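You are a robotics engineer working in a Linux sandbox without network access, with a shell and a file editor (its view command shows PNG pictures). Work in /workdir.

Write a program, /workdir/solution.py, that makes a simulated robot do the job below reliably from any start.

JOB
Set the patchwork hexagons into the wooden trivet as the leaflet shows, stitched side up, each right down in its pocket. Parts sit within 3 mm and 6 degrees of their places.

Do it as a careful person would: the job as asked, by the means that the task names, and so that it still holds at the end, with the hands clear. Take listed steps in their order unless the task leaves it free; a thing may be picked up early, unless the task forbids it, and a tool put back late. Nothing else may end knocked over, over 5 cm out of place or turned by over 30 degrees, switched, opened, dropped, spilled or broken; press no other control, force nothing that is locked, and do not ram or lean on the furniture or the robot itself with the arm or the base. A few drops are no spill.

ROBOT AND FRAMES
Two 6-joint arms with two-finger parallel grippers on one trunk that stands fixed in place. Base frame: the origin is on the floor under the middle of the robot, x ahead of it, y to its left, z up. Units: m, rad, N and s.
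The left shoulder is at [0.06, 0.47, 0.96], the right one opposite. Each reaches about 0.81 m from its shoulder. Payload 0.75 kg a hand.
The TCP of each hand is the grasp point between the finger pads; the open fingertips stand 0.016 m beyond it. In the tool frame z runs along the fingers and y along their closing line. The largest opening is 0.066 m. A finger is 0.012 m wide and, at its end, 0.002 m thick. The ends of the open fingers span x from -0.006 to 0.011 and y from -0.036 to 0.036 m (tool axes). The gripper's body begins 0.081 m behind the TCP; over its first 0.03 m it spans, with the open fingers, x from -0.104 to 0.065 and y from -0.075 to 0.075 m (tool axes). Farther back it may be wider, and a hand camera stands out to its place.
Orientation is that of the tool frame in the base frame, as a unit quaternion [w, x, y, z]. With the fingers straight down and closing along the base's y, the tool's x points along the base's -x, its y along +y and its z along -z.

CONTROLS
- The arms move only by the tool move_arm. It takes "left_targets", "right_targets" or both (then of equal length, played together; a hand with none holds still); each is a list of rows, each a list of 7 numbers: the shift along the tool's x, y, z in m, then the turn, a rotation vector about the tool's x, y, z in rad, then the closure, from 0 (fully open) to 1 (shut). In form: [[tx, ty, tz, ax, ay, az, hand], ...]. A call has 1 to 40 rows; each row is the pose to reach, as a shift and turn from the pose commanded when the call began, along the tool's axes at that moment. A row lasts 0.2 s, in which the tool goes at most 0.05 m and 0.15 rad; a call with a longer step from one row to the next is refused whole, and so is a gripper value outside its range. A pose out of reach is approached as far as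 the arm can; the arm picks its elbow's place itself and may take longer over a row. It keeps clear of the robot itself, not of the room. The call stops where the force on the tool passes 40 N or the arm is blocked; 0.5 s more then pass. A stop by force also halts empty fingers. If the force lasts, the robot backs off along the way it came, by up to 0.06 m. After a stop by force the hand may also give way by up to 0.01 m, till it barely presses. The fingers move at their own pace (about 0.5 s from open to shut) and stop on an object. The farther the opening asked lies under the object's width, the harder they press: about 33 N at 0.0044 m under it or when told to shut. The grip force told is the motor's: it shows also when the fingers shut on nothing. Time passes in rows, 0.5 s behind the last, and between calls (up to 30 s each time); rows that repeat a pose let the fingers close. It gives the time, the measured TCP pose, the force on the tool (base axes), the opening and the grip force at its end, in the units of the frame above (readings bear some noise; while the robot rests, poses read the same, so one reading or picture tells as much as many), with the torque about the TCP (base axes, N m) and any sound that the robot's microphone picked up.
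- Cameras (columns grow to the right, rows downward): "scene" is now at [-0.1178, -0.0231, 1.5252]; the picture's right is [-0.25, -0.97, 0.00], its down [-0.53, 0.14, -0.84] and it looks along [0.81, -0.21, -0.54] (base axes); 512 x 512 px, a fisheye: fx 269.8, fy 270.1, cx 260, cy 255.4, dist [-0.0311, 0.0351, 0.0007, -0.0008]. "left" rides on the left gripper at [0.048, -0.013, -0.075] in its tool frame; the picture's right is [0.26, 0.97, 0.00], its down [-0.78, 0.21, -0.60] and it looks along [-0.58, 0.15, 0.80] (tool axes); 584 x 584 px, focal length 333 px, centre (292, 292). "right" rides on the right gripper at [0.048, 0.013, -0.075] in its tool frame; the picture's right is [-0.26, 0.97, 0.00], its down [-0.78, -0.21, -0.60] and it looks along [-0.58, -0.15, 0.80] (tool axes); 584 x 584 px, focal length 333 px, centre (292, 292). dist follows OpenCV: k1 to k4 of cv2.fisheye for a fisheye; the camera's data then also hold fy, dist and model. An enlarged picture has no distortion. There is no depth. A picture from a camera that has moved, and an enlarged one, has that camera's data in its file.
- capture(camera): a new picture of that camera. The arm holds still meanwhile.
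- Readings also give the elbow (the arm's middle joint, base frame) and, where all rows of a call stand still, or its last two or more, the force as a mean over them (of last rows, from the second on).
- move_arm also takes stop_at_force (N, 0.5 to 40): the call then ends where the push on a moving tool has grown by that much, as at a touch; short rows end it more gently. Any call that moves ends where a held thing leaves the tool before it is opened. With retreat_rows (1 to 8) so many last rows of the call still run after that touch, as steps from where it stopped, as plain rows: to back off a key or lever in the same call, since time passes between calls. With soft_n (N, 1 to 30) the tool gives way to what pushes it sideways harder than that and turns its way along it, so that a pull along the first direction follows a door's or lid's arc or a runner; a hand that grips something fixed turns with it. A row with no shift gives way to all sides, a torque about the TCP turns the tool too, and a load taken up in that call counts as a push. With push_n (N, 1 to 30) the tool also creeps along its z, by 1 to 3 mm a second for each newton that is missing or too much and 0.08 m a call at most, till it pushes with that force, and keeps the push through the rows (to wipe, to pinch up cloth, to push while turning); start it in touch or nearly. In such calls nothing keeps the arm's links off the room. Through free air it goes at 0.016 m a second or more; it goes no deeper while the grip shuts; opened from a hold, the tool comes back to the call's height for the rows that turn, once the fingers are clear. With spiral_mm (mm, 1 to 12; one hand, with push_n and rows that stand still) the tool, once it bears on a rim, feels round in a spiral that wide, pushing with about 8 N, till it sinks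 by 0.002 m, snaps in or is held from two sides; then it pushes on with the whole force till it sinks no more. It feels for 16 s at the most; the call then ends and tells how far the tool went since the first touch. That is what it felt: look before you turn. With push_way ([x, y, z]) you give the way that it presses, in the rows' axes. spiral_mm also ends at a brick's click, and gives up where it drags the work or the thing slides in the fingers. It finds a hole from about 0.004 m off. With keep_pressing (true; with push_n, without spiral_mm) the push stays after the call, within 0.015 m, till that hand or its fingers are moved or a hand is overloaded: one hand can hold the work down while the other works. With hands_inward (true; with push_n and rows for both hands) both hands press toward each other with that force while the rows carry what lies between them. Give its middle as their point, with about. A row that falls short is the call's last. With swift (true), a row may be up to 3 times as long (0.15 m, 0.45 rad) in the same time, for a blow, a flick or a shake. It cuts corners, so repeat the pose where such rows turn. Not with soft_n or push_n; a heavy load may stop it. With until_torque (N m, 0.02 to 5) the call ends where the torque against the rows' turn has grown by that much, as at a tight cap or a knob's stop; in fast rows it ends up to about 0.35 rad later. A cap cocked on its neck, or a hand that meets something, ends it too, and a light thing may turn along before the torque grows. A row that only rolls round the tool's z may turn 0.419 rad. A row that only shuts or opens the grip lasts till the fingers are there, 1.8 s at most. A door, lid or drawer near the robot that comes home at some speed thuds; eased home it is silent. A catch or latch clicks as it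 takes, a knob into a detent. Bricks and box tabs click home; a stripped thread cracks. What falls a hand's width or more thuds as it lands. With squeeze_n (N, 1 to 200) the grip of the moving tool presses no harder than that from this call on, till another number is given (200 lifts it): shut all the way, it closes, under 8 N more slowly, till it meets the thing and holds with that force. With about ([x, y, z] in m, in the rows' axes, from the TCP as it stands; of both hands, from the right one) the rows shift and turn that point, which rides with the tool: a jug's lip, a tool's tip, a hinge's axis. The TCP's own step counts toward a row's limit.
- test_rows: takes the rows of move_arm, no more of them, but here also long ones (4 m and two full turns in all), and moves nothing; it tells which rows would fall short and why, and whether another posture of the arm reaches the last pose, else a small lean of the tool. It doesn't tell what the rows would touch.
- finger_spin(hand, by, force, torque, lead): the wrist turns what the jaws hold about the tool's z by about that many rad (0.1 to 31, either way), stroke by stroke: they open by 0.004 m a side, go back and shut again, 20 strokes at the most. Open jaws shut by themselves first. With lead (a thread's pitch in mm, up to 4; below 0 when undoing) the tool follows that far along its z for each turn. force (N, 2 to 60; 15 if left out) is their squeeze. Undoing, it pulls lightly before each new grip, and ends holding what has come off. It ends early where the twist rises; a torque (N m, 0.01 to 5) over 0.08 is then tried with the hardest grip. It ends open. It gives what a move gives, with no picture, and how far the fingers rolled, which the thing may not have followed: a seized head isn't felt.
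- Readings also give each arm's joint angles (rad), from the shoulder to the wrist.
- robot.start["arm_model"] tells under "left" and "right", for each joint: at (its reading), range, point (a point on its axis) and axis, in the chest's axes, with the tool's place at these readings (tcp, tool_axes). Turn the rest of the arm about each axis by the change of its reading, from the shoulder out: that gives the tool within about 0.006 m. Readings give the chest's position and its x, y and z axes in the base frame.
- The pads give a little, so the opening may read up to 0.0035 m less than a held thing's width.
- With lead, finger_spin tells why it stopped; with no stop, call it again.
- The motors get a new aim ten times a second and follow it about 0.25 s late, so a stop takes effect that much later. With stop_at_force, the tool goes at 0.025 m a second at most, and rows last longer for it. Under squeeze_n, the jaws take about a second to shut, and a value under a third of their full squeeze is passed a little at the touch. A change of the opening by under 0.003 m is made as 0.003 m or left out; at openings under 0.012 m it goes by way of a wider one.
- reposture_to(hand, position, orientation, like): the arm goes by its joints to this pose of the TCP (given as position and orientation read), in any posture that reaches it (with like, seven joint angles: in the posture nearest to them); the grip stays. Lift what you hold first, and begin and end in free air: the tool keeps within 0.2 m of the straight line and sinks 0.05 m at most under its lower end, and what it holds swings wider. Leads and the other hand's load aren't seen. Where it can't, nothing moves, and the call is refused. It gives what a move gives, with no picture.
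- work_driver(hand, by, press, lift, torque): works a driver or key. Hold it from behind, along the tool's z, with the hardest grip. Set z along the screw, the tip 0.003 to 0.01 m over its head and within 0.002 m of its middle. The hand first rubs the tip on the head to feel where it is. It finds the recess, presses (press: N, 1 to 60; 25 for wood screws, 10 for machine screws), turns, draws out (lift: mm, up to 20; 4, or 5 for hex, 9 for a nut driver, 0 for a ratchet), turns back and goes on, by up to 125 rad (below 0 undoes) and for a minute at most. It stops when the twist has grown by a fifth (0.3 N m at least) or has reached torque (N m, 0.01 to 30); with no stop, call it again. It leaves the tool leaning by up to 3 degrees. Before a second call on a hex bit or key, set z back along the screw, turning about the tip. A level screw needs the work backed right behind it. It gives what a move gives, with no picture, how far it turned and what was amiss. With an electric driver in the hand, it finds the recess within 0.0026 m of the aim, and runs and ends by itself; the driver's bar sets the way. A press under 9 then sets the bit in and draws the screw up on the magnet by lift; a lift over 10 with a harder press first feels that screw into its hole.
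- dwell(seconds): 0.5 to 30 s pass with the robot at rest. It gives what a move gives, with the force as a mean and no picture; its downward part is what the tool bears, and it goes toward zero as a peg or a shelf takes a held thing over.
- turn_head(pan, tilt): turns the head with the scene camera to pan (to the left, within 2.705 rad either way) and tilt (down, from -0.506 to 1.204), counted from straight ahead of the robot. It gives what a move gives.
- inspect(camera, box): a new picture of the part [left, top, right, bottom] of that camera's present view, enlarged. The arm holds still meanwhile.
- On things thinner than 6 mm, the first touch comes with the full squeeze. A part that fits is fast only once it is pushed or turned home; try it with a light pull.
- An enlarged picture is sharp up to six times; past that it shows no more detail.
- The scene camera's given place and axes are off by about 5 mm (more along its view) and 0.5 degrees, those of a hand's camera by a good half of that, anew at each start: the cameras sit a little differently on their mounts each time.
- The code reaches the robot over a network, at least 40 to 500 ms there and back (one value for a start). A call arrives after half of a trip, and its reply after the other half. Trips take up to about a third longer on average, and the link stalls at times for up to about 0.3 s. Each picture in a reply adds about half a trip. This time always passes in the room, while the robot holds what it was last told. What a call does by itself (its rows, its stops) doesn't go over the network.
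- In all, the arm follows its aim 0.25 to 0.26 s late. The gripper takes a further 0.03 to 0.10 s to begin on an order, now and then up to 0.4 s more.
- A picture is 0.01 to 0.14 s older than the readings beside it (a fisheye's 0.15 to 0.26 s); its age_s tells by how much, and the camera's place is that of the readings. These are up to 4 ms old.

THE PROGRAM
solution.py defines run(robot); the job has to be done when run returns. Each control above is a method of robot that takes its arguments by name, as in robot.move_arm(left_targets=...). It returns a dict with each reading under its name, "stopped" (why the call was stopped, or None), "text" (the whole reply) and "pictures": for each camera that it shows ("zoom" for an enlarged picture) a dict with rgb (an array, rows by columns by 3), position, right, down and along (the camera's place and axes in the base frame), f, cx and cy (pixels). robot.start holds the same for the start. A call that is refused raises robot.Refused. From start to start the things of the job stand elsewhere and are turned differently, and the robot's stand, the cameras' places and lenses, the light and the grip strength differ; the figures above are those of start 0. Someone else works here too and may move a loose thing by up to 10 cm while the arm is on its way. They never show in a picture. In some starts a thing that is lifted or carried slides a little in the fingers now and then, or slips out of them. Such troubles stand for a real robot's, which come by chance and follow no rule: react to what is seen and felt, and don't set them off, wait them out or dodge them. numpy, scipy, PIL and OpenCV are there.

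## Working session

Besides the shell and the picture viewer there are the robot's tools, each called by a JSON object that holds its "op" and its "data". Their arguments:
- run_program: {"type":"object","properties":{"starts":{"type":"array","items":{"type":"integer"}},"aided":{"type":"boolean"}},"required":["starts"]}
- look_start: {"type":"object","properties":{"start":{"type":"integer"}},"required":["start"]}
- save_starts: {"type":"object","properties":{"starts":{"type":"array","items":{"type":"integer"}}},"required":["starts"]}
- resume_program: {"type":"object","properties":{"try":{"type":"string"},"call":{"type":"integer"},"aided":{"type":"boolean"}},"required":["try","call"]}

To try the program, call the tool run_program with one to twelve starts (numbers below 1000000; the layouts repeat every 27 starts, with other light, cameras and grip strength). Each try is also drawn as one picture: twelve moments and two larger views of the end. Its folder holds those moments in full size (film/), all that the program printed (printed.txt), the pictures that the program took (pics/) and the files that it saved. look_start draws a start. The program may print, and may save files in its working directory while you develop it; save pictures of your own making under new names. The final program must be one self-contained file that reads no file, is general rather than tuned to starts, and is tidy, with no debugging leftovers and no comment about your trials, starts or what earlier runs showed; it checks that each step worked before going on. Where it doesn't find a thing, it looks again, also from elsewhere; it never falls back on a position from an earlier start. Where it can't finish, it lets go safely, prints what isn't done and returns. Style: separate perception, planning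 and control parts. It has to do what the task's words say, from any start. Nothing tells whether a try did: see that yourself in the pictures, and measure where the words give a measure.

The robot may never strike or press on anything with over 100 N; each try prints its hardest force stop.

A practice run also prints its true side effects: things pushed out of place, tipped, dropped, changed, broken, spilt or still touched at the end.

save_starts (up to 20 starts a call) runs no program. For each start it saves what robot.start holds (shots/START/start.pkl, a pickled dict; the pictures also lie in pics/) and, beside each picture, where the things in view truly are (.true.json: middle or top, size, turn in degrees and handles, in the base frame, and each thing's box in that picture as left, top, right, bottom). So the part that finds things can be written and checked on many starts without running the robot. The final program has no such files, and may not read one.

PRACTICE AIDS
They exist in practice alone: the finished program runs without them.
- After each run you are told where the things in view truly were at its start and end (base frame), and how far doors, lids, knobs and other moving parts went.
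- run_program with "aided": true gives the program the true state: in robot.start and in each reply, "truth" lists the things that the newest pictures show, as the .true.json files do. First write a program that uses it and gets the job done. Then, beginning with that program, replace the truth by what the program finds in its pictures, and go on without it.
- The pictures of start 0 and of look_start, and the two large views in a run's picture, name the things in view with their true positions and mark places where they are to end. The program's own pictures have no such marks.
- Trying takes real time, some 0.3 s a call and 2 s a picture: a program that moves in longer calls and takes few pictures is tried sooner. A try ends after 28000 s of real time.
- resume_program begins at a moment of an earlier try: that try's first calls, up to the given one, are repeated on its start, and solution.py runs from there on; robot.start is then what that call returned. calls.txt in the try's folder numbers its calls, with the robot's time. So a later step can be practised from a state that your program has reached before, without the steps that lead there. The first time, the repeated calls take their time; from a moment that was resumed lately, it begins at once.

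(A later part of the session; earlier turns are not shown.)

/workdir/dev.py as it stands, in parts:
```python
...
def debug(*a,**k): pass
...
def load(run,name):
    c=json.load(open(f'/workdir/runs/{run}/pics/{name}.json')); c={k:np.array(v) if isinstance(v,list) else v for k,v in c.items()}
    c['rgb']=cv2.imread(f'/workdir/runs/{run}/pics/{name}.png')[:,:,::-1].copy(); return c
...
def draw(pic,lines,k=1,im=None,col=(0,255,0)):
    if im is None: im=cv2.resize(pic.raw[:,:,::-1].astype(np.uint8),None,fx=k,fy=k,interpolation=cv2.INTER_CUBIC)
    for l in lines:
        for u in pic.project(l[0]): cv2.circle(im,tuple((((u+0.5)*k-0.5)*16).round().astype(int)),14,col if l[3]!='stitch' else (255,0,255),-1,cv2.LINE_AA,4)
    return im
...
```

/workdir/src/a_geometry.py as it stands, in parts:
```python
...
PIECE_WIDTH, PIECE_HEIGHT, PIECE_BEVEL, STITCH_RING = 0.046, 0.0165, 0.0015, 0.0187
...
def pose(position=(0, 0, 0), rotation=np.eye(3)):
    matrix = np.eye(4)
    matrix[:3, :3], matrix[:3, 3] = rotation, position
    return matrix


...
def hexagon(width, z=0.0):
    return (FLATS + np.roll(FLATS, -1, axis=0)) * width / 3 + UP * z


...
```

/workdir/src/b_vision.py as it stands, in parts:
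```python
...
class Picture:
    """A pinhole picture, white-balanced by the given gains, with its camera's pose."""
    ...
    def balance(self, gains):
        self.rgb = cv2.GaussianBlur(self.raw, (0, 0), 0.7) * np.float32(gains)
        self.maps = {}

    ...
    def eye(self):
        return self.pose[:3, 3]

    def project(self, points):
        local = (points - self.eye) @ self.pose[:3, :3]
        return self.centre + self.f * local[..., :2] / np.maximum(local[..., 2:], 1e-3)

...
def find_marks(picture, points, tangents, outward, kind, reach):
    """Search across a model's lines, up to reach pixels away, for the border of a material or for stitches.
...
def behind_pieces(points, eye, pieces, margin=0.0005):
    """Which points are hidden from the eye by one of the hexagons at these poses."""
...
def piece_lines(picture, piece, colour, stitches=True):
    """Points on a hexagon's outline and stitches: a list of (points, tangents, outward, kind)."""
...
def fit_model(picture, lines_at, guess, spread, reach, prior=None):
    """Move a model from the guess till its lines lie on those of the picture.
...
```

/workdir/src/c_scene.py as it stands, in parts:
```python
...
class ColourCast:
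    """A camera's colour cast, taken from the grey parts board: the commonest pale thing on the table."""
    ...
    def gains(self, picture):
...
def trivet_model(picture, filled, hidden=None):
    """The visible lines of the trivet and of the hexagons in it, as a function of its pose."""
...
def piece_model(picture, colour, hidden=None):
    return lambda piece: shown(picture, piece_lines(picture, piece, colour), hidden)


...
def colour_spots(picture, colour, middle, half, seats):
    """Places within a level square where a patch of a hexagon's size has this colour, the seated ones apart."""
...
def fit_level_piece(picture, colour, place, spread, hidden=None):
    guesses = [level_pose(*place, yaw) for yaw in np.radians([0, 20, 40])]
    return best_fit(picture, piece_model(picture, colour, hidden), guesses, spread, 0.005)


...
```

```bash
cd /workdir; grep -v '^$' runs/009_start2/printed.txt | cut -c1-210 | head -150
```

```text
#0 swing side=left err=[  2.8  -0.3   1.0 |  0.3  -0.2   0.1] stop=None t=2.3
#0 swing side=right err=[  3.0   0.5   1.6 | -0.3  -0.1   0.3] stop=None t=4.6
#2 survey tv=[0.501 0.058] yaw=0.4596 q=0.563 p=y1.30 y1.29 r1.26 r1.19 p1.13 p1.09 b1.39 b1.33 b1.20 b1.16 g1.31 g1.23 g1.21 g1.08
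#2 plan side=left lean=28.0 pocket=(0.5, 0) cost=0.01 at=[0.548 0.244 0.765]
#2 swing side=left err=[  0.9   1.6   6.4 |  0.1  -0.7  -0.4] stop=None t=8.8
#3 mount d=[ -6.0   3.6   2.2 | -0.2  -0.2   0.2] q=0.9812
#3 piece d=[  8.7 -13.8  -0.8 |  0.4  -2.2   3.9] q=0.8121 st=0.8596 sc=0.8279
#3 move side=left n=4 err=[  0.3   0.7  -0.3 |  0.1  -0.4   0.1] F=[1.8, -0.2, 1.0]
#4 piece d=[ -2.0   1.7   0.6 | -1.7   0.3   0.3] rel=[ -2.7   0.4  15.2 | -1.9  -0.3  -0.2] q=0.9414 st=0.9947 sc=0.9592
#4 move side=left n=1 err=[  1.5  -0.8   1.6 |  0.4  -0.1   0.1] F=[1.8, -0.4, 1.5]
#4 move side=left n=1 err=[  0.9   0.3   1.3 | -0.4  -0.3   0.1] F=[9.3, -2.6, -2.6]
#4 move side=left n=1 err=[  0.2   0.7   0.6 |  0.1  -0.1  -0.1] F=[-6.9, 1.8, 1.1]
#5 piece d=[ -0.3   0.5   0.1 | -0.4  -0.6   0.1] rel=[ -0.5  -0.4   0.5 | -0.2  -0.7  -0.2] q=0.8851 st=0.9805 sc=0.9169
#5 grip o=0.0451 f=16.3 F=[-8.1, 2.0, 0.9] t=15.0
#5 move side=left n=3 err=[ -0.1   0.1   0.9 |  0.2   0.1   0.3] F=[-0.8, 0.3, -2.7]
#6 held rel=[ -0.3  -0.3  -1.1 | -0.6  -0.6  -0.1] q=0.8668 st=0.9804 o=0.0451
#6 move side=left n=9 err=[  0.2  -1.0  -0.1 |  0.1  -0.4  -0.1] F=[-1.5, 1.4, 1.1]
#7 set miss=[  6.1 -12.1  30.3 | -1.8  -0.8  -0.6] dtv=[  7.4 -14.1   1.4 | -1.3  -1.3   0.7] slip=[ -0.1  -0.1   0.0 |  0.4  -0.1  -0.3] q=0.6 n=266 pq=0.86
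#7 move side=left n=2 err=[ -1.7   0.8  -1.8 |  0.6   0.4  -0.1] F=[-8.6, 4.7, 0.9]
#8 set miss=[  1.2  -0.3  10.9 | -0.2   1.1  -0.3] dtv=[ -0.6   0.7  -0.2 |  0.0   0.2   0.0] slip=[ -0.1   0.1  -0.4 | -0.4  -1.3   0.1] q=0.53 n=229 pq=0.85
#8 move side=left n=1 err=[ -0.2  -0.3  -0.4 | -0.3  -0.0   0.2] F=[-8.8, 5.6, 2.3]
#9 set miss=[  0.2   0.3   8.2 | -0.2  -1.5   0.0] dtv=[  0.1  -0.3   0.1 | -0.1  -0.2   0.2] slip=[  0.2  -0.1   0.3 |  0.4   1.3  -0.0] q=0.52 n=226 pq=0.84
#9 move side=left n=1 err=[  0.0   0.7   0.8 | -0.0  -0.1  -0.2] F=[9.3, -6.2, -1.6]
#10 set miss=[  0.1  -0.5   3.7 |  0.0   0.2  -0.2] dtv=[  0.1   0.4   0.1 |  0.2  -0.0  -0.2] slip=[  0.0   0.0   0.0 |  0.2  -0.2   0.2] q=0.54 n=226 pq=0.87
#10 grip o=0.0513 f=0.1 F=[5.9, -4.6, -3.6] t=22.6
#10 move side=left n=2 err=[  1.2  -1.0   2.7 | -0.1  -0.3  -0.1] F=[5.1, -2.6, -2.4]
#10 grip o=0.066 f=0.0 F=[3.8, -2.9, -2.4] t=24.4
#11 after miss=[  0.3  -0.5   0.1 | -0.2   0.6  -0.2] q=0.6567 pq=0.9793
#11 truth t=[([0.519, 0.046, 0.756], -90.0, 0), ([0.531, 0.047, 0.766], 150.0, 0), ([0.636, 0.233, 0.756], 105.0, 0)]
#11 move side=left n=3 err=[ -1.0  -0.6   0.0 | -0.2   0.1  -0.1] F=[-0.3, 0.8, -3.0]
#11 swing side=left err=[  4.5   0.1   2.0 | -0.0  -0.4   0.3] stop=None t=28.0
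#12 survey tv=[0.5   0.057] yaw=0.4687 q=0.574 p=y1.29 r1.21 r1.18 p1.10 p1.08 b1.38 b1.35 b1.19 b1.15 g1.31 g1.25 g1.20 g1.05
#12 plan side=left lean=28.0 pocket=(-0.5, 0) cost=0.01 at=[0.63  0.244 0.765]
#12 swing side=left err=[ -0.7  -1.0   6.1 | -0.7  -0.4   0.4] stop=None t=31.1
#13 piece d=[  7.2 -16.4  -2.6 | -1.2  -3.5  -4.3] q=0.7183 st=0.9018 sc=0.772
#13 move side=left n=4 err=[  0.4   0.9  -1.7 | -0.4   0.4   0.6] F=[-0.3, 0.7, 1.1]
#14 piece d=[ -1.4   1.7   1.1 |  1.0   2.8   0.0] rel=[  0.7   0.2  13.0 |  0.7  -2.7   0.6] q=0.8643 st=0.9627 sc=0.8971
#14 move side=left n=1 err=[ -0.1  -0.6   1.2 | -0.1   0.1  -0.1] F=[-10.2, 6.4, 1.1]
#14 move side=left n=1 err=[ -0.1  -0.7  -1.5 | -0.2   0.2   0.1] F=[2.3, -1.2, 1.0]
#14 move side=left n=1 err=[ -1.1   1.7  -0.1 |  0.0  -0.2   0.3] F=[11.1, -6.1, -2.3]
#15 piece d=[  0.1   0.6  -0.3 | -0.1   0.4  -0.0] rel=[ -1.7  -0.2   0.3 |  0.5  -0.3   0.4] q=0.802 st=0.9614 sc=0.8551
#15 grip o=0.0451 f=16.4 F=[9.6, -5.7, 0.6] t=37.0
#15 move side=left n=3 err=[  0.2  -0.2  -0.9 | -0.2  -0.2  -0.1] F=[-0.8, -0.1, -2.6]
#16 held rel=[ -0.4  -0.6   2.0 |  1.4  -0.8   0.1] q=0.839 st=0.9853 o=0.0451
#16 move side=left n=12 err=[ -0.5   0.5  -1.3 |  0.0   0.1   0.1] F=[5.8, -8.7, -2.9]
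#17 set miss=[-14.6   4.7  33.6 |  1.7   2.4   1.0] dtv=[  2.4 -16.3  -2.5 | -1.9   0.2  -0.9] slip=[ -0.2   0.1   0.2 | -0.6  -0.8  -0.0] q=0.57 n=280 pq=0.77
#17 move side=left n=2 err=[  0.2  -0.0  -0.3 | -0.0  -0.2   0.2] F=[-3.3, 4.5, 2.2]
#18 set miss=[  0.6  -0.4  12.0 |  1.9   0.1   0.2] dtv=[  0.2   0.6  -0.1 |  0.1  -0.2   0.0] slip=[ -0.0   0.4   0.1 | -1.9  -0.2  -0.0] q=0.47 n=235 pq=0.78
#18 move side=left n=1 err=[  0.9   1.1  -2.0 | -0.2   0.1   0.4] F=[6.4, -9.7, -2.4]
#19 set miss=[ -0.5   1.4   6.8 | -1.1  -0.1   0.2] dtv=[ -0.1   0.1   0.3 | -0.0  -0.0   0.1] slip=[  0.0  -0.2  -0.1 |  0.9   0.1   0.1] q=0.46 n=227 pq=0.76
#19 move side=left n=1 err=[ -0.4  -0.7   0.7 |  0.0  -0.0  -0.2] F=[0.3, 0.0, -3.0]
#20 set miss=[  0.5  -1.0   9.7 |  1.1  -0.6  -0.2] dtv=[  0.1   0.3  -0.3 |  0.1   0.1   0.1] slip=[  0.1   0.2   0.3 | -1.0   0.5  -0.0] q=0.47 n=226 pq=0.79
#20 move side=left n=1 err=[ -0.2  -0.2   0.7 |  0.1   0.0  -0.5] F=[-5.4, 8.0, 0.8]
#21 set miss=[ -0.1  -0.3   9.6 | -0.9   0.3  -0.3] dtv=[  0.2  -0.3   0.2 | -0.0  -0.0  -0.2] slip=[ -0.0  -0.2  -0.2 |  0.9  -0.1  -0.0] q=0.48 n=229 pq=0.78
#21 move side=left n=1 err=[ -0.3  -0.6   1.4 | -0.1   0.0   0.0] F=[2.0, -0.7, 2.0]
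#22 set miss=[  0.3  -0.7   4.9 |  0.8   0.6   0.1] dtv=[  0.0  -0.1  -0.3 | -0.1   0.0   0.0] slip=[ -0.2   0.2  -0.0 | -0.8  -0.7  -0.1] q=0.47 n=220 pq=0.78
#22 grip o=0.0513 f=0.0 F=[1.8, -2.2, 1.5] t=47.5
#22 move side=left n=2 err=[ -1.1  -0.5   1.8 | -0.0  -0.1   0.2] F=[-0.2, -0.7, -2.5]
#22 grip o=0.066 f=0.0 F=[-1.8, 1.6, -2.2] t=49.4
#23 after miss=[  0.4  -0.3  -0.1 |  1.6   1.2   1.5] q=0.6174 pq=0.9298
#23 truth t=[([0.519, 0.046, 0.756], -90.0, 0), ([0.531, 0.047, 0.766], 150.0, 0), ([0.481, 0.046, 0.766], 91.0, 0)]
#23 move side=left n=3 err=[ -0.6   1.2  -0.3 |  0.2  -0.1   0.3] F=[0.0, 0.5, -2.8]
#23 swing side=left err=[  3.4   0.8   2.2 |  0.4  -0.1  -1.0] stop=None t=53.1
#24 survey tv=[0.501 0.057] yaw=0.5349 q=0.5843 p=r1.21 r1.20 p1.09 p1.09 b1.38 b1.31 b1.17 b1.16 g1.30 g1.24 g1.20 g1.07
#24 plan side=right lean=28.0 pocket=(0, -1) cost=0.01 at=[ 0.631 -0.128  0.764]
#24 swing side=right err=[  0.7  -0.7   7.7 | -0.2  -0.5   0.2] stop=None t=56.2
#25 mount d=[ -1.9   1.9  -3.0 | -0.2   0.0   0.1] q=0.9237
#25 piece d=[  6.4 -11.8  -3.4 | -3.4  -3.8   2.2] q=0.8762 st=0.8747 sc=0.8757
#25 move side=right n=4 err=[ -0.1  -0.5   0.2 | -0.0  -0.1  -0.0] F=[1.5, 1.0, 0.8]
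#26 piece d=[ -5.3   3.8   0.5 | -1.2  -2.8   0.6] rel=[  7.5  -2.0  14.8 | -0.0   2.9  -0.6] q=0.8621 st=0.9343 sc=0.8835
#26 move side=right n=1 err=[  0.5   0.2   1.2 | -0.3   0.0   0.1] F=[9.9, 5.1, -2.1]
#26 move side=right n=1 err=[ -0.6   1.0   0.5 |  0.3  -0.2   0.3] F=[10.4, 5.0, -2.8]
#26 move side=right n=1 err=[ -0.8  -0.8  -0.6 | -0.1  -0.0  -0.2] F=[-6.9, -3.1, 2.3]
#27 piece d=[ -0.9   2.1   0.6 |  0.2   2.3   0.2] rel=[  0.7  -2.7  -1.5 |  0.5  -2.3  -0.6] q=0.9021 st=0.938 sc=0.9141
#27 grip o=0.0455 f=12.9 F=[-2.1, -0.8, 0.3] t=62.3
#27 move side=right n=3 err=[  0.4  -0.3  -0.5 | -0.2   0.1  -0.1] F=[-0.1, 0.7, -3.1]
#28 held rel=[ -0.4  -2.2  -1.7 |  0.2  -2.4  -0.8] q=0.8409 st=0.9676 o=0.0455
#28 move side=right n=11 err=[  2.0  -0.4  -3.2 | -0.1  -0.0  -0.3] F=[1.7, 1.7, 1.2]
#29 set miss=[  2.4   4.2  33.3 |  2.0   4.4  -2.5] dtv=[  1.4  -6.4  -6.1 | -2.2  -4.3   2.3] slip=[ -0.0  -0.0  -0.1 |  0.2  -0.1  -0.0] q=0.69 n=264 pq=0.87
#29 move side=right n=2 err=[  0.7   0.5   1.0 |  0.2  -0.2   0.1] F=[7.4, 7.0, -2.5]
#30 set miss=[  2.6  -0.8  12.2 |  0.9  -0.4  -0.5] dtv=[ -2.3   1.1   0.8 |  0.1  -0.0   0.5] slip=[  0.1   0.1   0.0 | -0.8   0.2   0.2] q=0.6 n=186 pq=0.87
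#30 move side=right n=1 err=[ -0.9   0.2  -1.5 | -0.3  -0.2   0.1] F=[-7.4, -6.4, 1.0]
#31 set miss=[ -1.1  -0.2   7.5 | -0.5  -1.0   0.2] dtv=[ -0.1   0.4   0.2 |  0.0   0.1   0.1] slip=[  0.1  -0.0  -0.1 |  0.1   0.8  -0.1] q=0.63 n=181 pq=0.78
#31 move side=right n=1 err=[ -0.3  -0.4  -0.1 | -0.2  -0.1   0.1] F=[-6.7, -6.3, 1.5]
#32 set miss=[ -0.3  -0.1   9.0 |  0.0   0.4  -0.1] dtv=[  0.1  -0.4  -0.2 | -0.0  -0.0  -0.0] slip=[ -0.1   0.0   0.0 | -0.1  -0.5   0.2] q=0.62 n=183 pq=0.84
#32 move side=right n=1 err=[  0.4   0.4   2.1 |  0.6   0.2  -0.3] F=[0.7, -0.2, 6.1]
#33 set miss=[  1.0   0.0   5.5 |  0.1   0.1  -0.6] dtv=[ -0.4   0.3  -0.2 |  0.1  -0.0   0.0] slip=[  0.1  -0.1  -0.2 |  0.4   0.1   0.2] q=0.59 n=179 pq=0.78
#33 move side=right n=10 err=[  0.2   0.2   0.1 |  0.1   0.1   0.0] F=[8.6, 7.6, -2.5]
#34 set miss=[ -0.1  -0.3   2.7 | -0.3   0.7   0.2] dtv=[  0.2   0.6   0.2 | -0.0   0.0   0.1] slip=[ -0.1  -0.1   0.1 |  0.4  -0.6  -0.2] q=0.58 n=175 pq=0.82
#34 grip o=0.0515 f=0.1 F=[4.3, 3.7, -2.1] t=74.6
#34 move side=right n=2 err=[  0.4   0.8   2.4 | -0.1  -0.0   0.4] F=[-0.1, -1.0, -3.2]
#34 grip o=0.066 f=0.1 F=[5.9, 4.2, -2.5] t=76.5
#35 after miss=[ -0.2  -0.1  -0.2 | -0.5  -0.8   0.4] q=0.7008 pq=0.8382
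#35 truth t=[([0.519, 0.047, 0.756], -90.0, 0), ([0.51, -0.225, 0.756], 123.0, 0), ([0.506, 0.004, 0.766], 150.0, 0)]
#35 move side=right n=3 err=[  1.4   1.2   2.6 |  0.1  -0.3   0.1] F=[0.8, 0.5, -2.9]
#35 swing side=right err=[  4.3  -0.0   1.8 |  0.2  -0.2  -0.2] stop=None t=80.2
#36 survey tv=[0.501 0.058] yaw=0.5492 q=0.632 p=r1.17 p1.13 p1.11 b1.36 b1.35 b1.17 b1.15 g1.31 g1.23 g1.20 g1.06
#36 plan side=right lean=42.0 pocket=(0, 1) cost=0.8276 at=[ 0.507 -0.213  0.764]
#36 swing side=right err=[ -1.2   0.9   5.2 |  1.2  -0.3  -0.5] stop=None t=83.1
#37 piece d=[  8.8  -3.2   5.6 | -2.4  -1.7   5.1] q=0.8592 st=0.9371 sc=0.882
#37 move side=right n=3 err=[ -0.7   0.5  -0.2 |  0.5   0.1  -0.0] F=[0.6, 0.5, 1.8]
#38 piece d=[ -2.1   3.5  -0.5 |  0.6   0.4   0.3] rel=[  0.6   3.0  16.0 |  0.2   0.1  -0.3] q=0.8717 st=0.9254 sc=0.8876
#38 move side=right n=1 err=[ -0.6  -0.5  -0.8 | -0.2   0.1   0.0] F=[-4.3, -5.2, 1.8]
#38 move side=right n=1 err=[  0.1   2.2   1.5 |  0.4  -0.0  -0.1] F=[-1.7, -0.4, -2.1]
#38 move side=right n=1 err=[ -0.7   0.2  -0.3 |  0.3   0.1  -0.3] F=[1.3, 0.7, 0.9]
#39 piece d=[ -0.1   0.7   0.2 |  0.1   0.0   0.1] rel=[  0.7   0.0  -0.5 | -0.2   0.0  -0.4] q=0.8635 st=0.9038 sc=0.8753
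#39 grip o=0.0451 f=16.2 F=[-0.3, 1.0, 4.4] t=88.8
#39 move side=right n=3 err=[  0.5   1.5   1.4 |  0.4   0.1  -0.2] F=[5.1, 5.2, -1.9]
#40 held rel=[ -0.0   1.0  -2.5 |  0.1  -0.4  -0.5] q=0.8629 st=0.9229 o=0.0451
#40 move side=right n=20 err=[ -1.4  -1.2  -4.9 | -0.2   0.3  -0.2] F=[-4.8, -9.2, 1.8]
#41 set miss=[  3.1  -0.8  22.2 | -3.1   3.5  -3.2] dtv=[  2.0   0.9   6.3 | -1.9  -3.8   3.1] slip=[  0.0  -0.0  -0.2 |  0.4   0.1   0.0] q=0.63 n=200 pq=0.78
#41 move side=right n=2 err=[  0.2   0.3  -1.2 | -0.4  -0.2   0.3] F=[0.1, 2.5, 3.2]
#42 set miss=[  2.1   1.0  10.1 |  0.7   0.0  -0.0] dtv=[ -1.7   1.4   0.8 | -0.6   0.4   0.4] slip=[ -0.1  -0.0   0.2 | -0.2  -0.2  -0.1] q=0.53 n=195 pq=0.69
#42 move side=right n=1 err=[  1.3  -1.3   1.4 |  0.2  -0.1  -0.3] F=[-5.3, -9.7, 1.7]
#43 set miss=[  1.9   0.4  10.4 |  0.0   0.1  -0.1] dtv=[  0.0   0.0  -0.6 |  0.5  -0.3  -0.2] slip=[ -0.0  -0.0   0.2 | -0.3  -0.3  -0.0] q=0.58 n=193 pq=0.7
#43 move side=right n=1 err=[  1.3  -1.0   1.6 | -0.0  -0.0  -0.1] F=[-2.4, -5.6, 1.7]
#44 set miss=[  1.6   0.4  10.3 |  0.0   0.0  -0.1] dtv=[  0.0   0.0   0.3 | -0.1   0.1  -0.0] slip=[ -0.0   0.0  -0.1 |  0.1  -0.0  -0.0] q=0.59 n=192 pq=0.71
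#44 move side=right n=1 err=[  0.9   0.0   1.1 |  0.0  -0.1   0.0] F=[-5.6, -10.5, 4.5]
#45 set miss=[  0.8   0.2   8.8 |  0.6   0.6  -0.3] dtv=[  0.5   0.3   2.3 | -1.2   0.2   0.3] slip=[  0.0  -0.0  -0.2 |  0.3   0.3  -0.0] q=0.48 n=196 pq=0.71
#45 move side=right n=1 err=[ -1.2   1.1   2.0 |  0.4   0.1  -0.2] F=[-3.3, -7.7, 4.0]
#46 set miss=[ -1.7   0.2   6.1 | -1.0  -0.7  -0.2] dtv=[ -0.4  -0.4  -1.6 |  1.2  -0.1  -0.1] slip=[  0.1   0.1  -0.4 |  0.4   0.2   0.2] q=0.59 n=192 pq=0.72
#46 move side=right n=10 err=[ -0.9   1.6   1.2 | -0.2   0.0   0.1] F=[-4.6, -8.7, 2.9]
#47 set miss=[ -0.6  -0.2   4.3 | -0.1   0.4   0.3] dtv=[ -0.3   1.2   0.2 | -0.2  -0.2  -0.1] slip=[ -0.0   0.0  -0.0 | -0.1  -0.3  -0.1] q=0.58 n=184 pq=0.7
#47 grip o=0.0513 f=0.3 F=[-1.0, -0.4, 1.3] t=103.9
#47 move side=right n=2 err=[ -0.7   0.2   0.0 | -0.1   0.1   0.1] F=[4.3, 7.3, -2.0]
#47 grip o=0.066 f=0.0 F=[3.0, 3.6, -3.2] t=105.8
#48 after miss=[ -0.5   0.5  -0.8 | -0.5   0.3  -0.6] q=0.6187 pq=0.7463
#48 truth t=[([0.52, 0.047, 0.756], -90.0, 0), ([0.507, 0.091, 0.766], -151.0, 0), ([0.507, 0.004, 0.766], 150.0, 0)]
#48 move side=right n=3 err=[  0.2   0.1  -0.6 | -0.0   0.1  -0.4] F=[0.2, 0.0, -2.1]
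#48 swing side=right err=[  4.0  -0.6   1.7 | -0.3  -0.2   0.8] stop=None t=109.9
#49 survey tv=[0.502 0.058] yaw=0.3517 q=0.6548 p=p1.11 p1.08 b1.38 b1.35 b1.17 b1.16 g1.30 g1.25 g1.20 g1.07
#49 plan side=left lean=28.0 pocket=(-1.5, 0) cost=0.01 at=[0.439 0.234 0.765]
#49 swing side=left err=[  0.5  -1.4   5.8 | -0.4  -0.5   0.2] stop=None t=112.5
#50 piece d=[  4.6 -14.0  -6.7 |-13.2  -7.0   4.5] q=0.5489 st=0.0349 sc=0.3947
#50 move side=left n=4 err=[  0.3  -0.2   1.1 |  0.1   0.1   0.1] F=[4.9, -4.2, -1.9]
#51 piece d=[ -0.5   0.8   4.1 | 12.5   5.7   0.0] rel=[  1.2   4.6  14.0 |-13.4   2.8   0.4] q=0.5724 st=0.7386 sc=0.6216
#51 move side=left n=4 err=[  2.4  -1.6   2.1 | -0.6  -0.5  -0.0] F=[-6.7, 5.4, 1.6]
#51 move side=left n=1 err=[  0.2   0.3   0.7 | -0.1   0.0   0.0] F=[2.0, -0.3, 1.8]
#52 piece d=[ -0.7   0.8  -1.5 | -0.8   0.8  -0.2] rel=[  0.3  -1.0   2.2 |  0.1  -1.1   0.2] q=0.4778 st=0.6961 sc=0.5506
#52 grip o=0.0451 f=15.7 F=[0.8, 1.2, 2.4] t=118.3
#52 move side=left n=3 err=[  0.4  -1.3   2.0 | -0.0   0.0  -0.2] F=[1.6, -0.5, -3.1]
#53 held rel=[ -0.9  -0.1   0.7 |  0.7  -3.3  -0.2] q=0.5432 st=0.6541 o=0.0451
#53 move side=left n=23 err=[ -1.0   1.0  -1.1 |  0.4   0.0  -0.3] F=[0.9, -1.0, -2.8]
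#54 set miss=[-14.7   6.4  34.1 |  2.2   2.8  -0.3] dtv=[  0.7 -16.7  -2.8 | -1.5   0.1  -0.4] slip=[ -0.2   0.2   0.1 | -1.2  -1.2   0.4] q=0.53 n=320 pq=0.54
#54 move side=left n=2 err=[ -0.5  -1.6  -0.6 | -0.1   0.2  -0.2] F=[-3.4, 6.9, 1.5]
#55 set miss=[  1.6  -1.8  11.4 | -0.8   0.0   0.1] dtv=[  0.4   0.7   0.3 |  0.1  -0.3   0.0] slip=[  0.0   0.0  -0.1 |  0.3   0.0  -0.3] q=0.51 n=253 pq=0.71
#55 move side=left n=1 err=[  1.4  -1.2   0.4 | -0.5  -0.1   0.1] F=[0.6, -1.3, 1.7]
#56 set miss=[  1.9   0.6   9.3 |  0.2  -0.2  -0.2] dtv=[ -0.1   0.0  -0.2 | -0.1   0.2   0.0] slip=[ -0.0  -0.0  -0.0 | -0.2  -0.2   0.2] q=0.52 n=249 pq=0.62
#56 move side=left n=1 err=[ -1.2   1.3  -0.8 |  0.4   0.1   0.4] F=[2.2, -2.5, -2.0]
#57 set miss=[ -1.8  -0.2   8.6 | -0.5   0.3   0.2] dtv=[ -0.1   0.1   0.1 |  0.0  -0.1  -0.1] slip=[  0.2  -0.3  -0.4 |  0.6   0.0   0.2] q=0.49 n=238 pq=0.53
```

View /workdir/runs/009_start2/film.png

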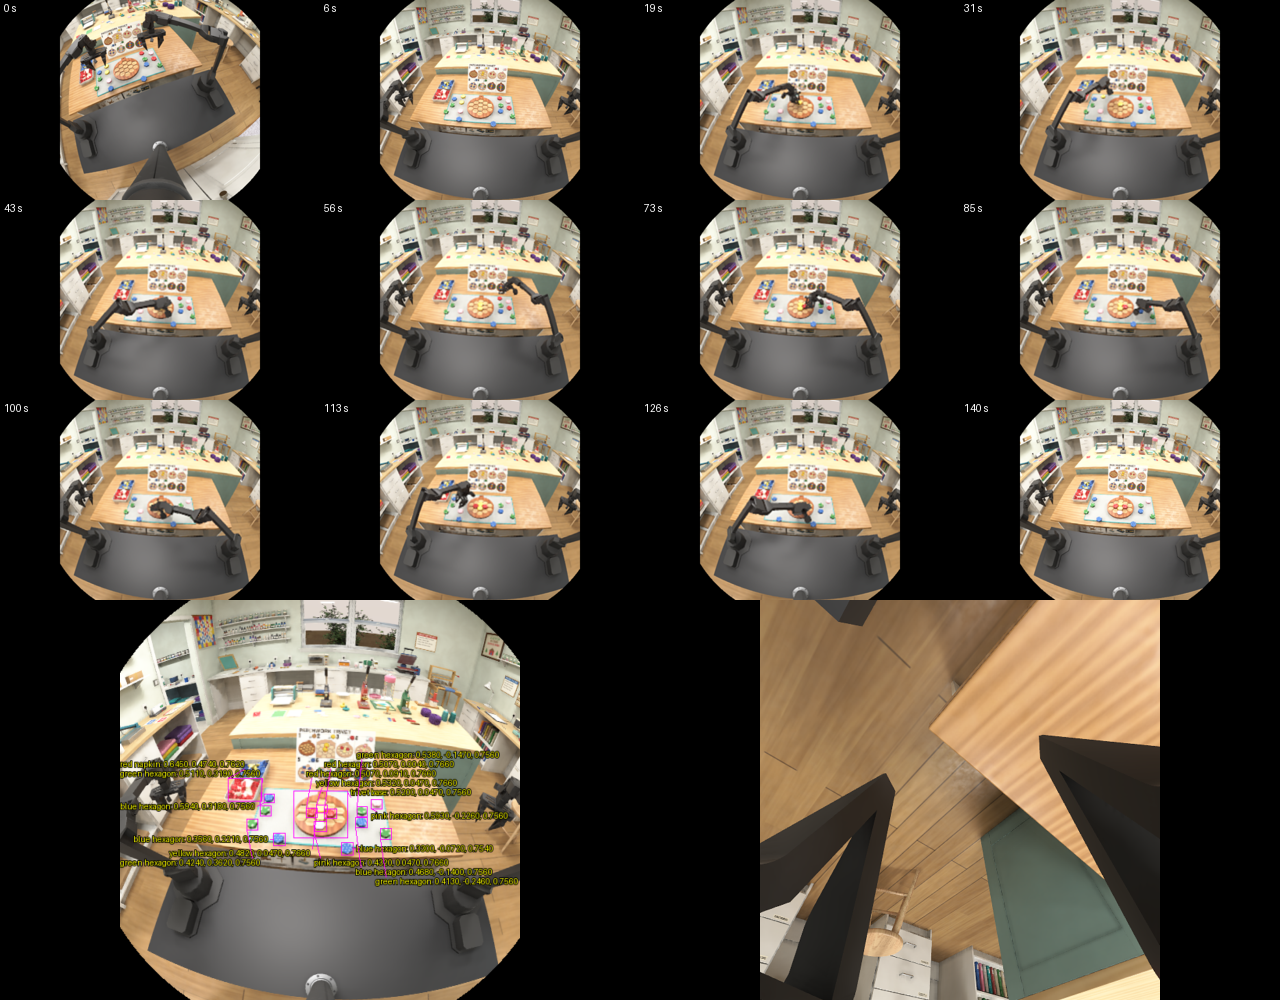

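```bash
cd /workdir && grep -v '^$' runs/009_start2/printed.txt | cut -c1-200 | tail -9; ls -la --time-style=full-iso runs/009_start2/ runs/009_start2/pics | awk '{print $7,$9}' | sed -n '1,14p;140,150p'
cat >> dev.py <<'E'
class Run:
    def __init__(s,name):
        s.name=name; s.D=pickle.load(open(f'/workdir/runs/{name}/debug.pkl','rb'))
        s.files=[f.split('/')[-1][:-4] for f in sorted(glob.glob(f'/workdir/runs/{name}/pics/*.png'),key=lambda f:int(f.split('/')[-1].split('_')[0])) if not f.split('/')[-1].startswith('000')]
        s.casts={}
    def pic(s,n,frame=None):
        p=Picture(load(s.name,s.files[n-1]))
        if frame is not None: p.pose=frame
        cam=s.files[n-1].split('_')[1]
        if cam not in s.casts:
            s.casts[cam]=ColourCast()
            for f in [f for f in s.files if f.endswith(cam)][:3]: s.casts[cam].gains(Picture(load(s.name,f)))
        p.balance(s.casts[cam].gains(p)); return p
    def find(s,*tags): return [(n,t,d) for n,t,d in s.D if t in tags]
def sheet(ims,cols,size,path='/workdir/my/a.png'):
    ims=[cv2.resize(i,(size,size),interpolation=cv2.INTER_AREA) for i in ims]
    while len(ims)%cols: ims.append(ims[0]*0)
    cv2.imwrite(path,np.vstack([np.hstack(ims[k:k+cols]) for k in range(0,len(ims),cols)]))
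E
cat > ov.py <<'E'
from dev import *
R=Run(sys.argv[1]); ims=[]; want=[int(a) for a in sys.argv[2:]]
for k in want:
    rec=[d for n,t,d in R.D if n==k and t in('piece','held','set','after') and '_d' in d]
    if rec:
        d=rec[-1]['_d']; pic=R.pic(k,d[0]); im=draw(pic,piece_lines(pic,d[1],d[2]),2,col=(255,255,0))
        if len(d)>3: draw(pic,trivet_model(pic,d[4],lambda p:behind_pieces(p,pic.eye,[d[1]]))(d[3]),2,im)
    else: im=draw(R.pic(k),[],2)
    cv2.putText(im,str(k),(10,50),0,2,(0,0,255),3); ims.append(im)
sheet(ims,min(len(ims),2 if len(ims)<5 else 3),780 if len(ims)<5 else 540)
E
python ov.py 009_start2 46 48 50 53
```

```text
#60 set miss=[ -0.0   0.3   5.0 | -0.0   1.1  -0.5] dtv=[ -0.1  -0.2   0.3 | -0.0  -0.1   0.0] slip=[ -0.2  -0.1  -0.6 |  0.1  -1.5   0.5] q=0.5 n=229 pq=0.53
#60 grip o=0.0513 f=0.2 F=[1.4, -1.9, -0.8] t=133.9
#60 move side=left n=2 err=[  0.1   2.0  -1.5 |  0.6  -0.1  -0.2] F=[-1.3, 0.6, -3.1]
#60 grip o=0.066 f=0.1 F=[1.0, -3.1, -2.7] t=135.8
#61 after miss=[ -0.1   0.2  -0.4 |  0.7   0.3  -0.1] q=0.5551 pq=0.4958
#61 truth t=[([0.52, 0.047, 0.756], -90.0, 0), ([0.593, -0.226, 0.756], 91.0, 0), ([0.432, 0.047, 0.766], 90.0, 0)]
#61 move side=left n=3 err=[ -1.0   1.6  -2.6 |  0.2   0.1  -0.0] F=[-0.1, 0.2, -3.2]
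#61 swing side=left err=[  2.9   1.2   1.1 |  0.3   0.1  -0.6] stop=None t=139.6
real 599 cpu 9 pictures 61 
 
 
17:51:01.339777329 .
17:40:41.675751193 ..
00:00:00.000000000 calls.txt
17:50:41.252800414 debug.pkl
17:51:01.323777328 film
00:00:00.000000000 film.png
17:50:30.334507565 pics
17:50:41.252800414 printed.txt
17:40:41.682766768 solution.py
 
 
 
00:00:00.000000000 165_left.png
00:00:00.000000000 167_left.json
00:00:00.000000000 167_left.png
00:00:00.000000000 172_left.json
00:00:00.000000000 172_left.png
```

View /workdir/my/a.png

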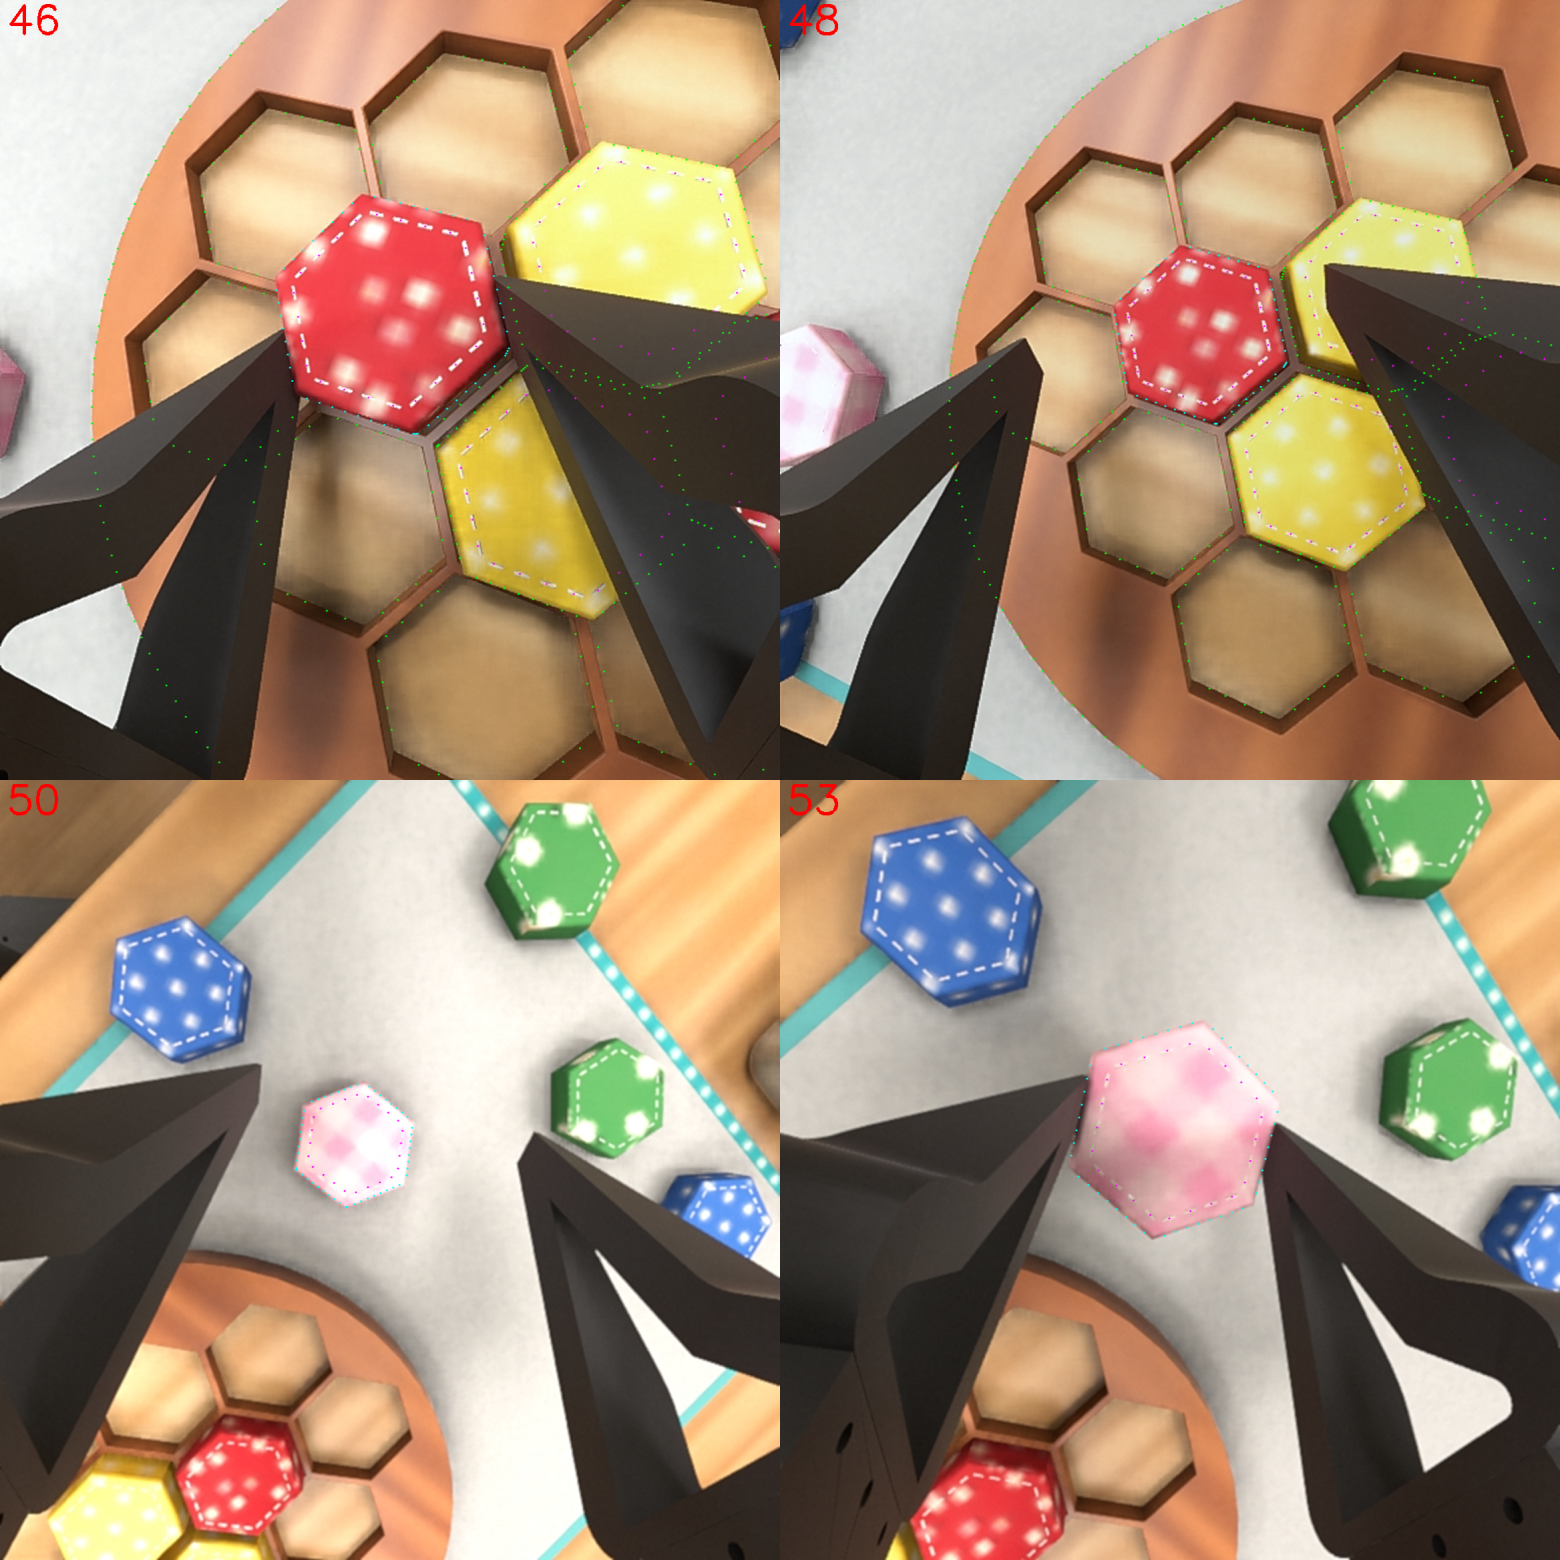

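```bash
cd /workdir && cat > t7.py <<'E'
from dev import *
import dev
R=Run('009_start2')
recs=[(n,t,d['_d']) for n,t,d in R.D if t in('piece','held','set','after')]
# trivet outline residual against view slope
rows=[]
for n,t,d in recs:
    if len(d)>3 and n%2:
        pic=R.pic(n,d[0]); hid=lambda p:behind_pieces(p,pic.eye,[d[1]],.001)
        m=trivet_model(pic,d[4],hid); F=fit_model(pic,lambda T:[l for l in m(T) if l[3]=='floor'],d[3],[.02]*3+[.1]*3,0.002)
        for l in m(F.pose):
            if l[3] in('wood','floor'):
                N,U,C=find_marks(pic,*l,5); r=((U-pic.project(l[0]))*N).sum(1); J=((pic.project(l[0]+1e-3*l[2])-pic.project(l[0]))*N).sum(1)
                slope=((l[0]-pic.eye)*l[2]).sum(1)/(pic.eye[2]-l[0][:,2])
                rows+=[(l[3]=='wood',a,b) for a,b,c in zip(slope,r/J,C) if c>0.7]
rows=np.array(rows)
for w in (1,0):
    print('wood' if w else 'floor',[(round(lo,1),round(float(np.median(rows[k,2])),2),int(k.sum())) for lo in np.arange(-1,1.4,.2) if (k:=(rows[:,0]==w)&(rows[:,1]>lo)&(rows[:,1]<lo+.2)).sum()>8])
def corners(tb,bb,h): return np.vstack([hexagon(PIECE_WIDTH-2*tb),hexagon(PIECE_WIDTH,-tb),hexagon(PIECE_WIDTH,-h+bb),hexagon(PIECE_WIDTH-2*bb,-h)])
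tests=[]
for n,t,d in recs:
    if t in('piece','held') :
        pic=R.pic(n,d[0])
        for col in ('red','blue','green','yellow'):
            for p in colour_spots(pic,col,[*d[1][:2,3],0.7645],0.15,[]):
                f=fit_level_piece(pic,col,p,[.02]*3+[.1,.1,.3])
                if f.score>0.6 and f.count>45: tests.append((pic,col,f.pose))
print(len(tests)); tests=tests[:60]
for tb,bb,h,ring in [(1.5,0,16.5,18.7),(1.5,1.5,16.5,18.7),(1.5,0,15.5,18.7),(1.5,0,17.5,18.7),(1,0,16.5,18.7),(2,0,16.5,18.7),(2.5,0,16.5,18.7),(1.5,0,16.5,18.5),(1.5,0,16.5,18.9),(1.5,1.5,17.5,18.7),(1.5,3,17,18.7)]:
    dev.PIECE_CORNERS=corners(tb/1e3,bb/1e3,h/1e3); dev.STITCH_RING=ring/1e3
    fs=[fit_model(p,piece_model(p,c),T,[.02]*3+[.2]*3,0.001) for p,c,T in tests]
    print(tb,bb,h,ring,np.mean([f.score for f in fs]).round(4),np.degrees(np.mean([f.pose[:2,2] for f in fs],0)),np.degrees(np.std([f.pose[:2,2] for f in fs],0)))
E
export OMP_NUM_THREADS=1; timeout 550 python t7.py
```

```text
wood [(np.float64(0.2), 0.26, 83), (np.float64(0.4), 0.15, 105), (np.float64(0.6), 0.1, 218), (np.float64(0.8), -0.04, 273), (np.float64(1.0), -0.1, 206), (np.float64(1.2), 0.09, 28)]
floor [(np.float64(-1.0), 0.19, 11), (np.float64(-0.8), 0.15, 37), (np.float64(-0.6), 0.04, 115), (np.float64(-0.4), 0.08, 253), (np.float64(-0.2), -0.0, 368), (np.float64(-0.0), 0.44, 346), (np.float64(0.2), 1.84, 144), (np.float64(0.4), 0.02, 74), (np.float64(0.6), 0.03, 45), (np.float64(0.8), 0.07, 21)]
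27
1.5 0 16.5 18.7 0.8811 [-1.7443  1.7991] [1.0731 1.1192]
1.5 1.5 16.5 18.7 0.8858 [-1.7945  1.9894] [1.1325 1.0747]
1.5 0 15.5 18.7 0.89 [-1.7802  1.9518] [1.1094 1.0864]
1.5 0 17.5 18.7 0.8571 [-1.675   1.6383] [1.0733 1.1996]
1 0 16.5 18.7 0.8553 [-1.7523  1.9014] [1.2107 1.1261]
2 0 16.5 18.7 0.8761 [-1.6721  1.6653] [0.967  1.1881]
2.5 0 16.5 18.7 0.8531 [-1.5955  1.463 ] [0.8587 1.2432]
1.5 0 16.5 18.5 0.8519 [-1.6748  1.6192] [1.0178 1.2099]
1.5 0 16.5 18.9 0.8566 [-1.7349  1.9002] [0.9659 1.1421]
1.5 1.5 17.5 18.7 0.888 [-1.7649  1.8927] [1.0952 1.102 ]
1.5 3 17 18.7 0.8651 [-1.7652  2.0181] [1.1778 1.0498]
```

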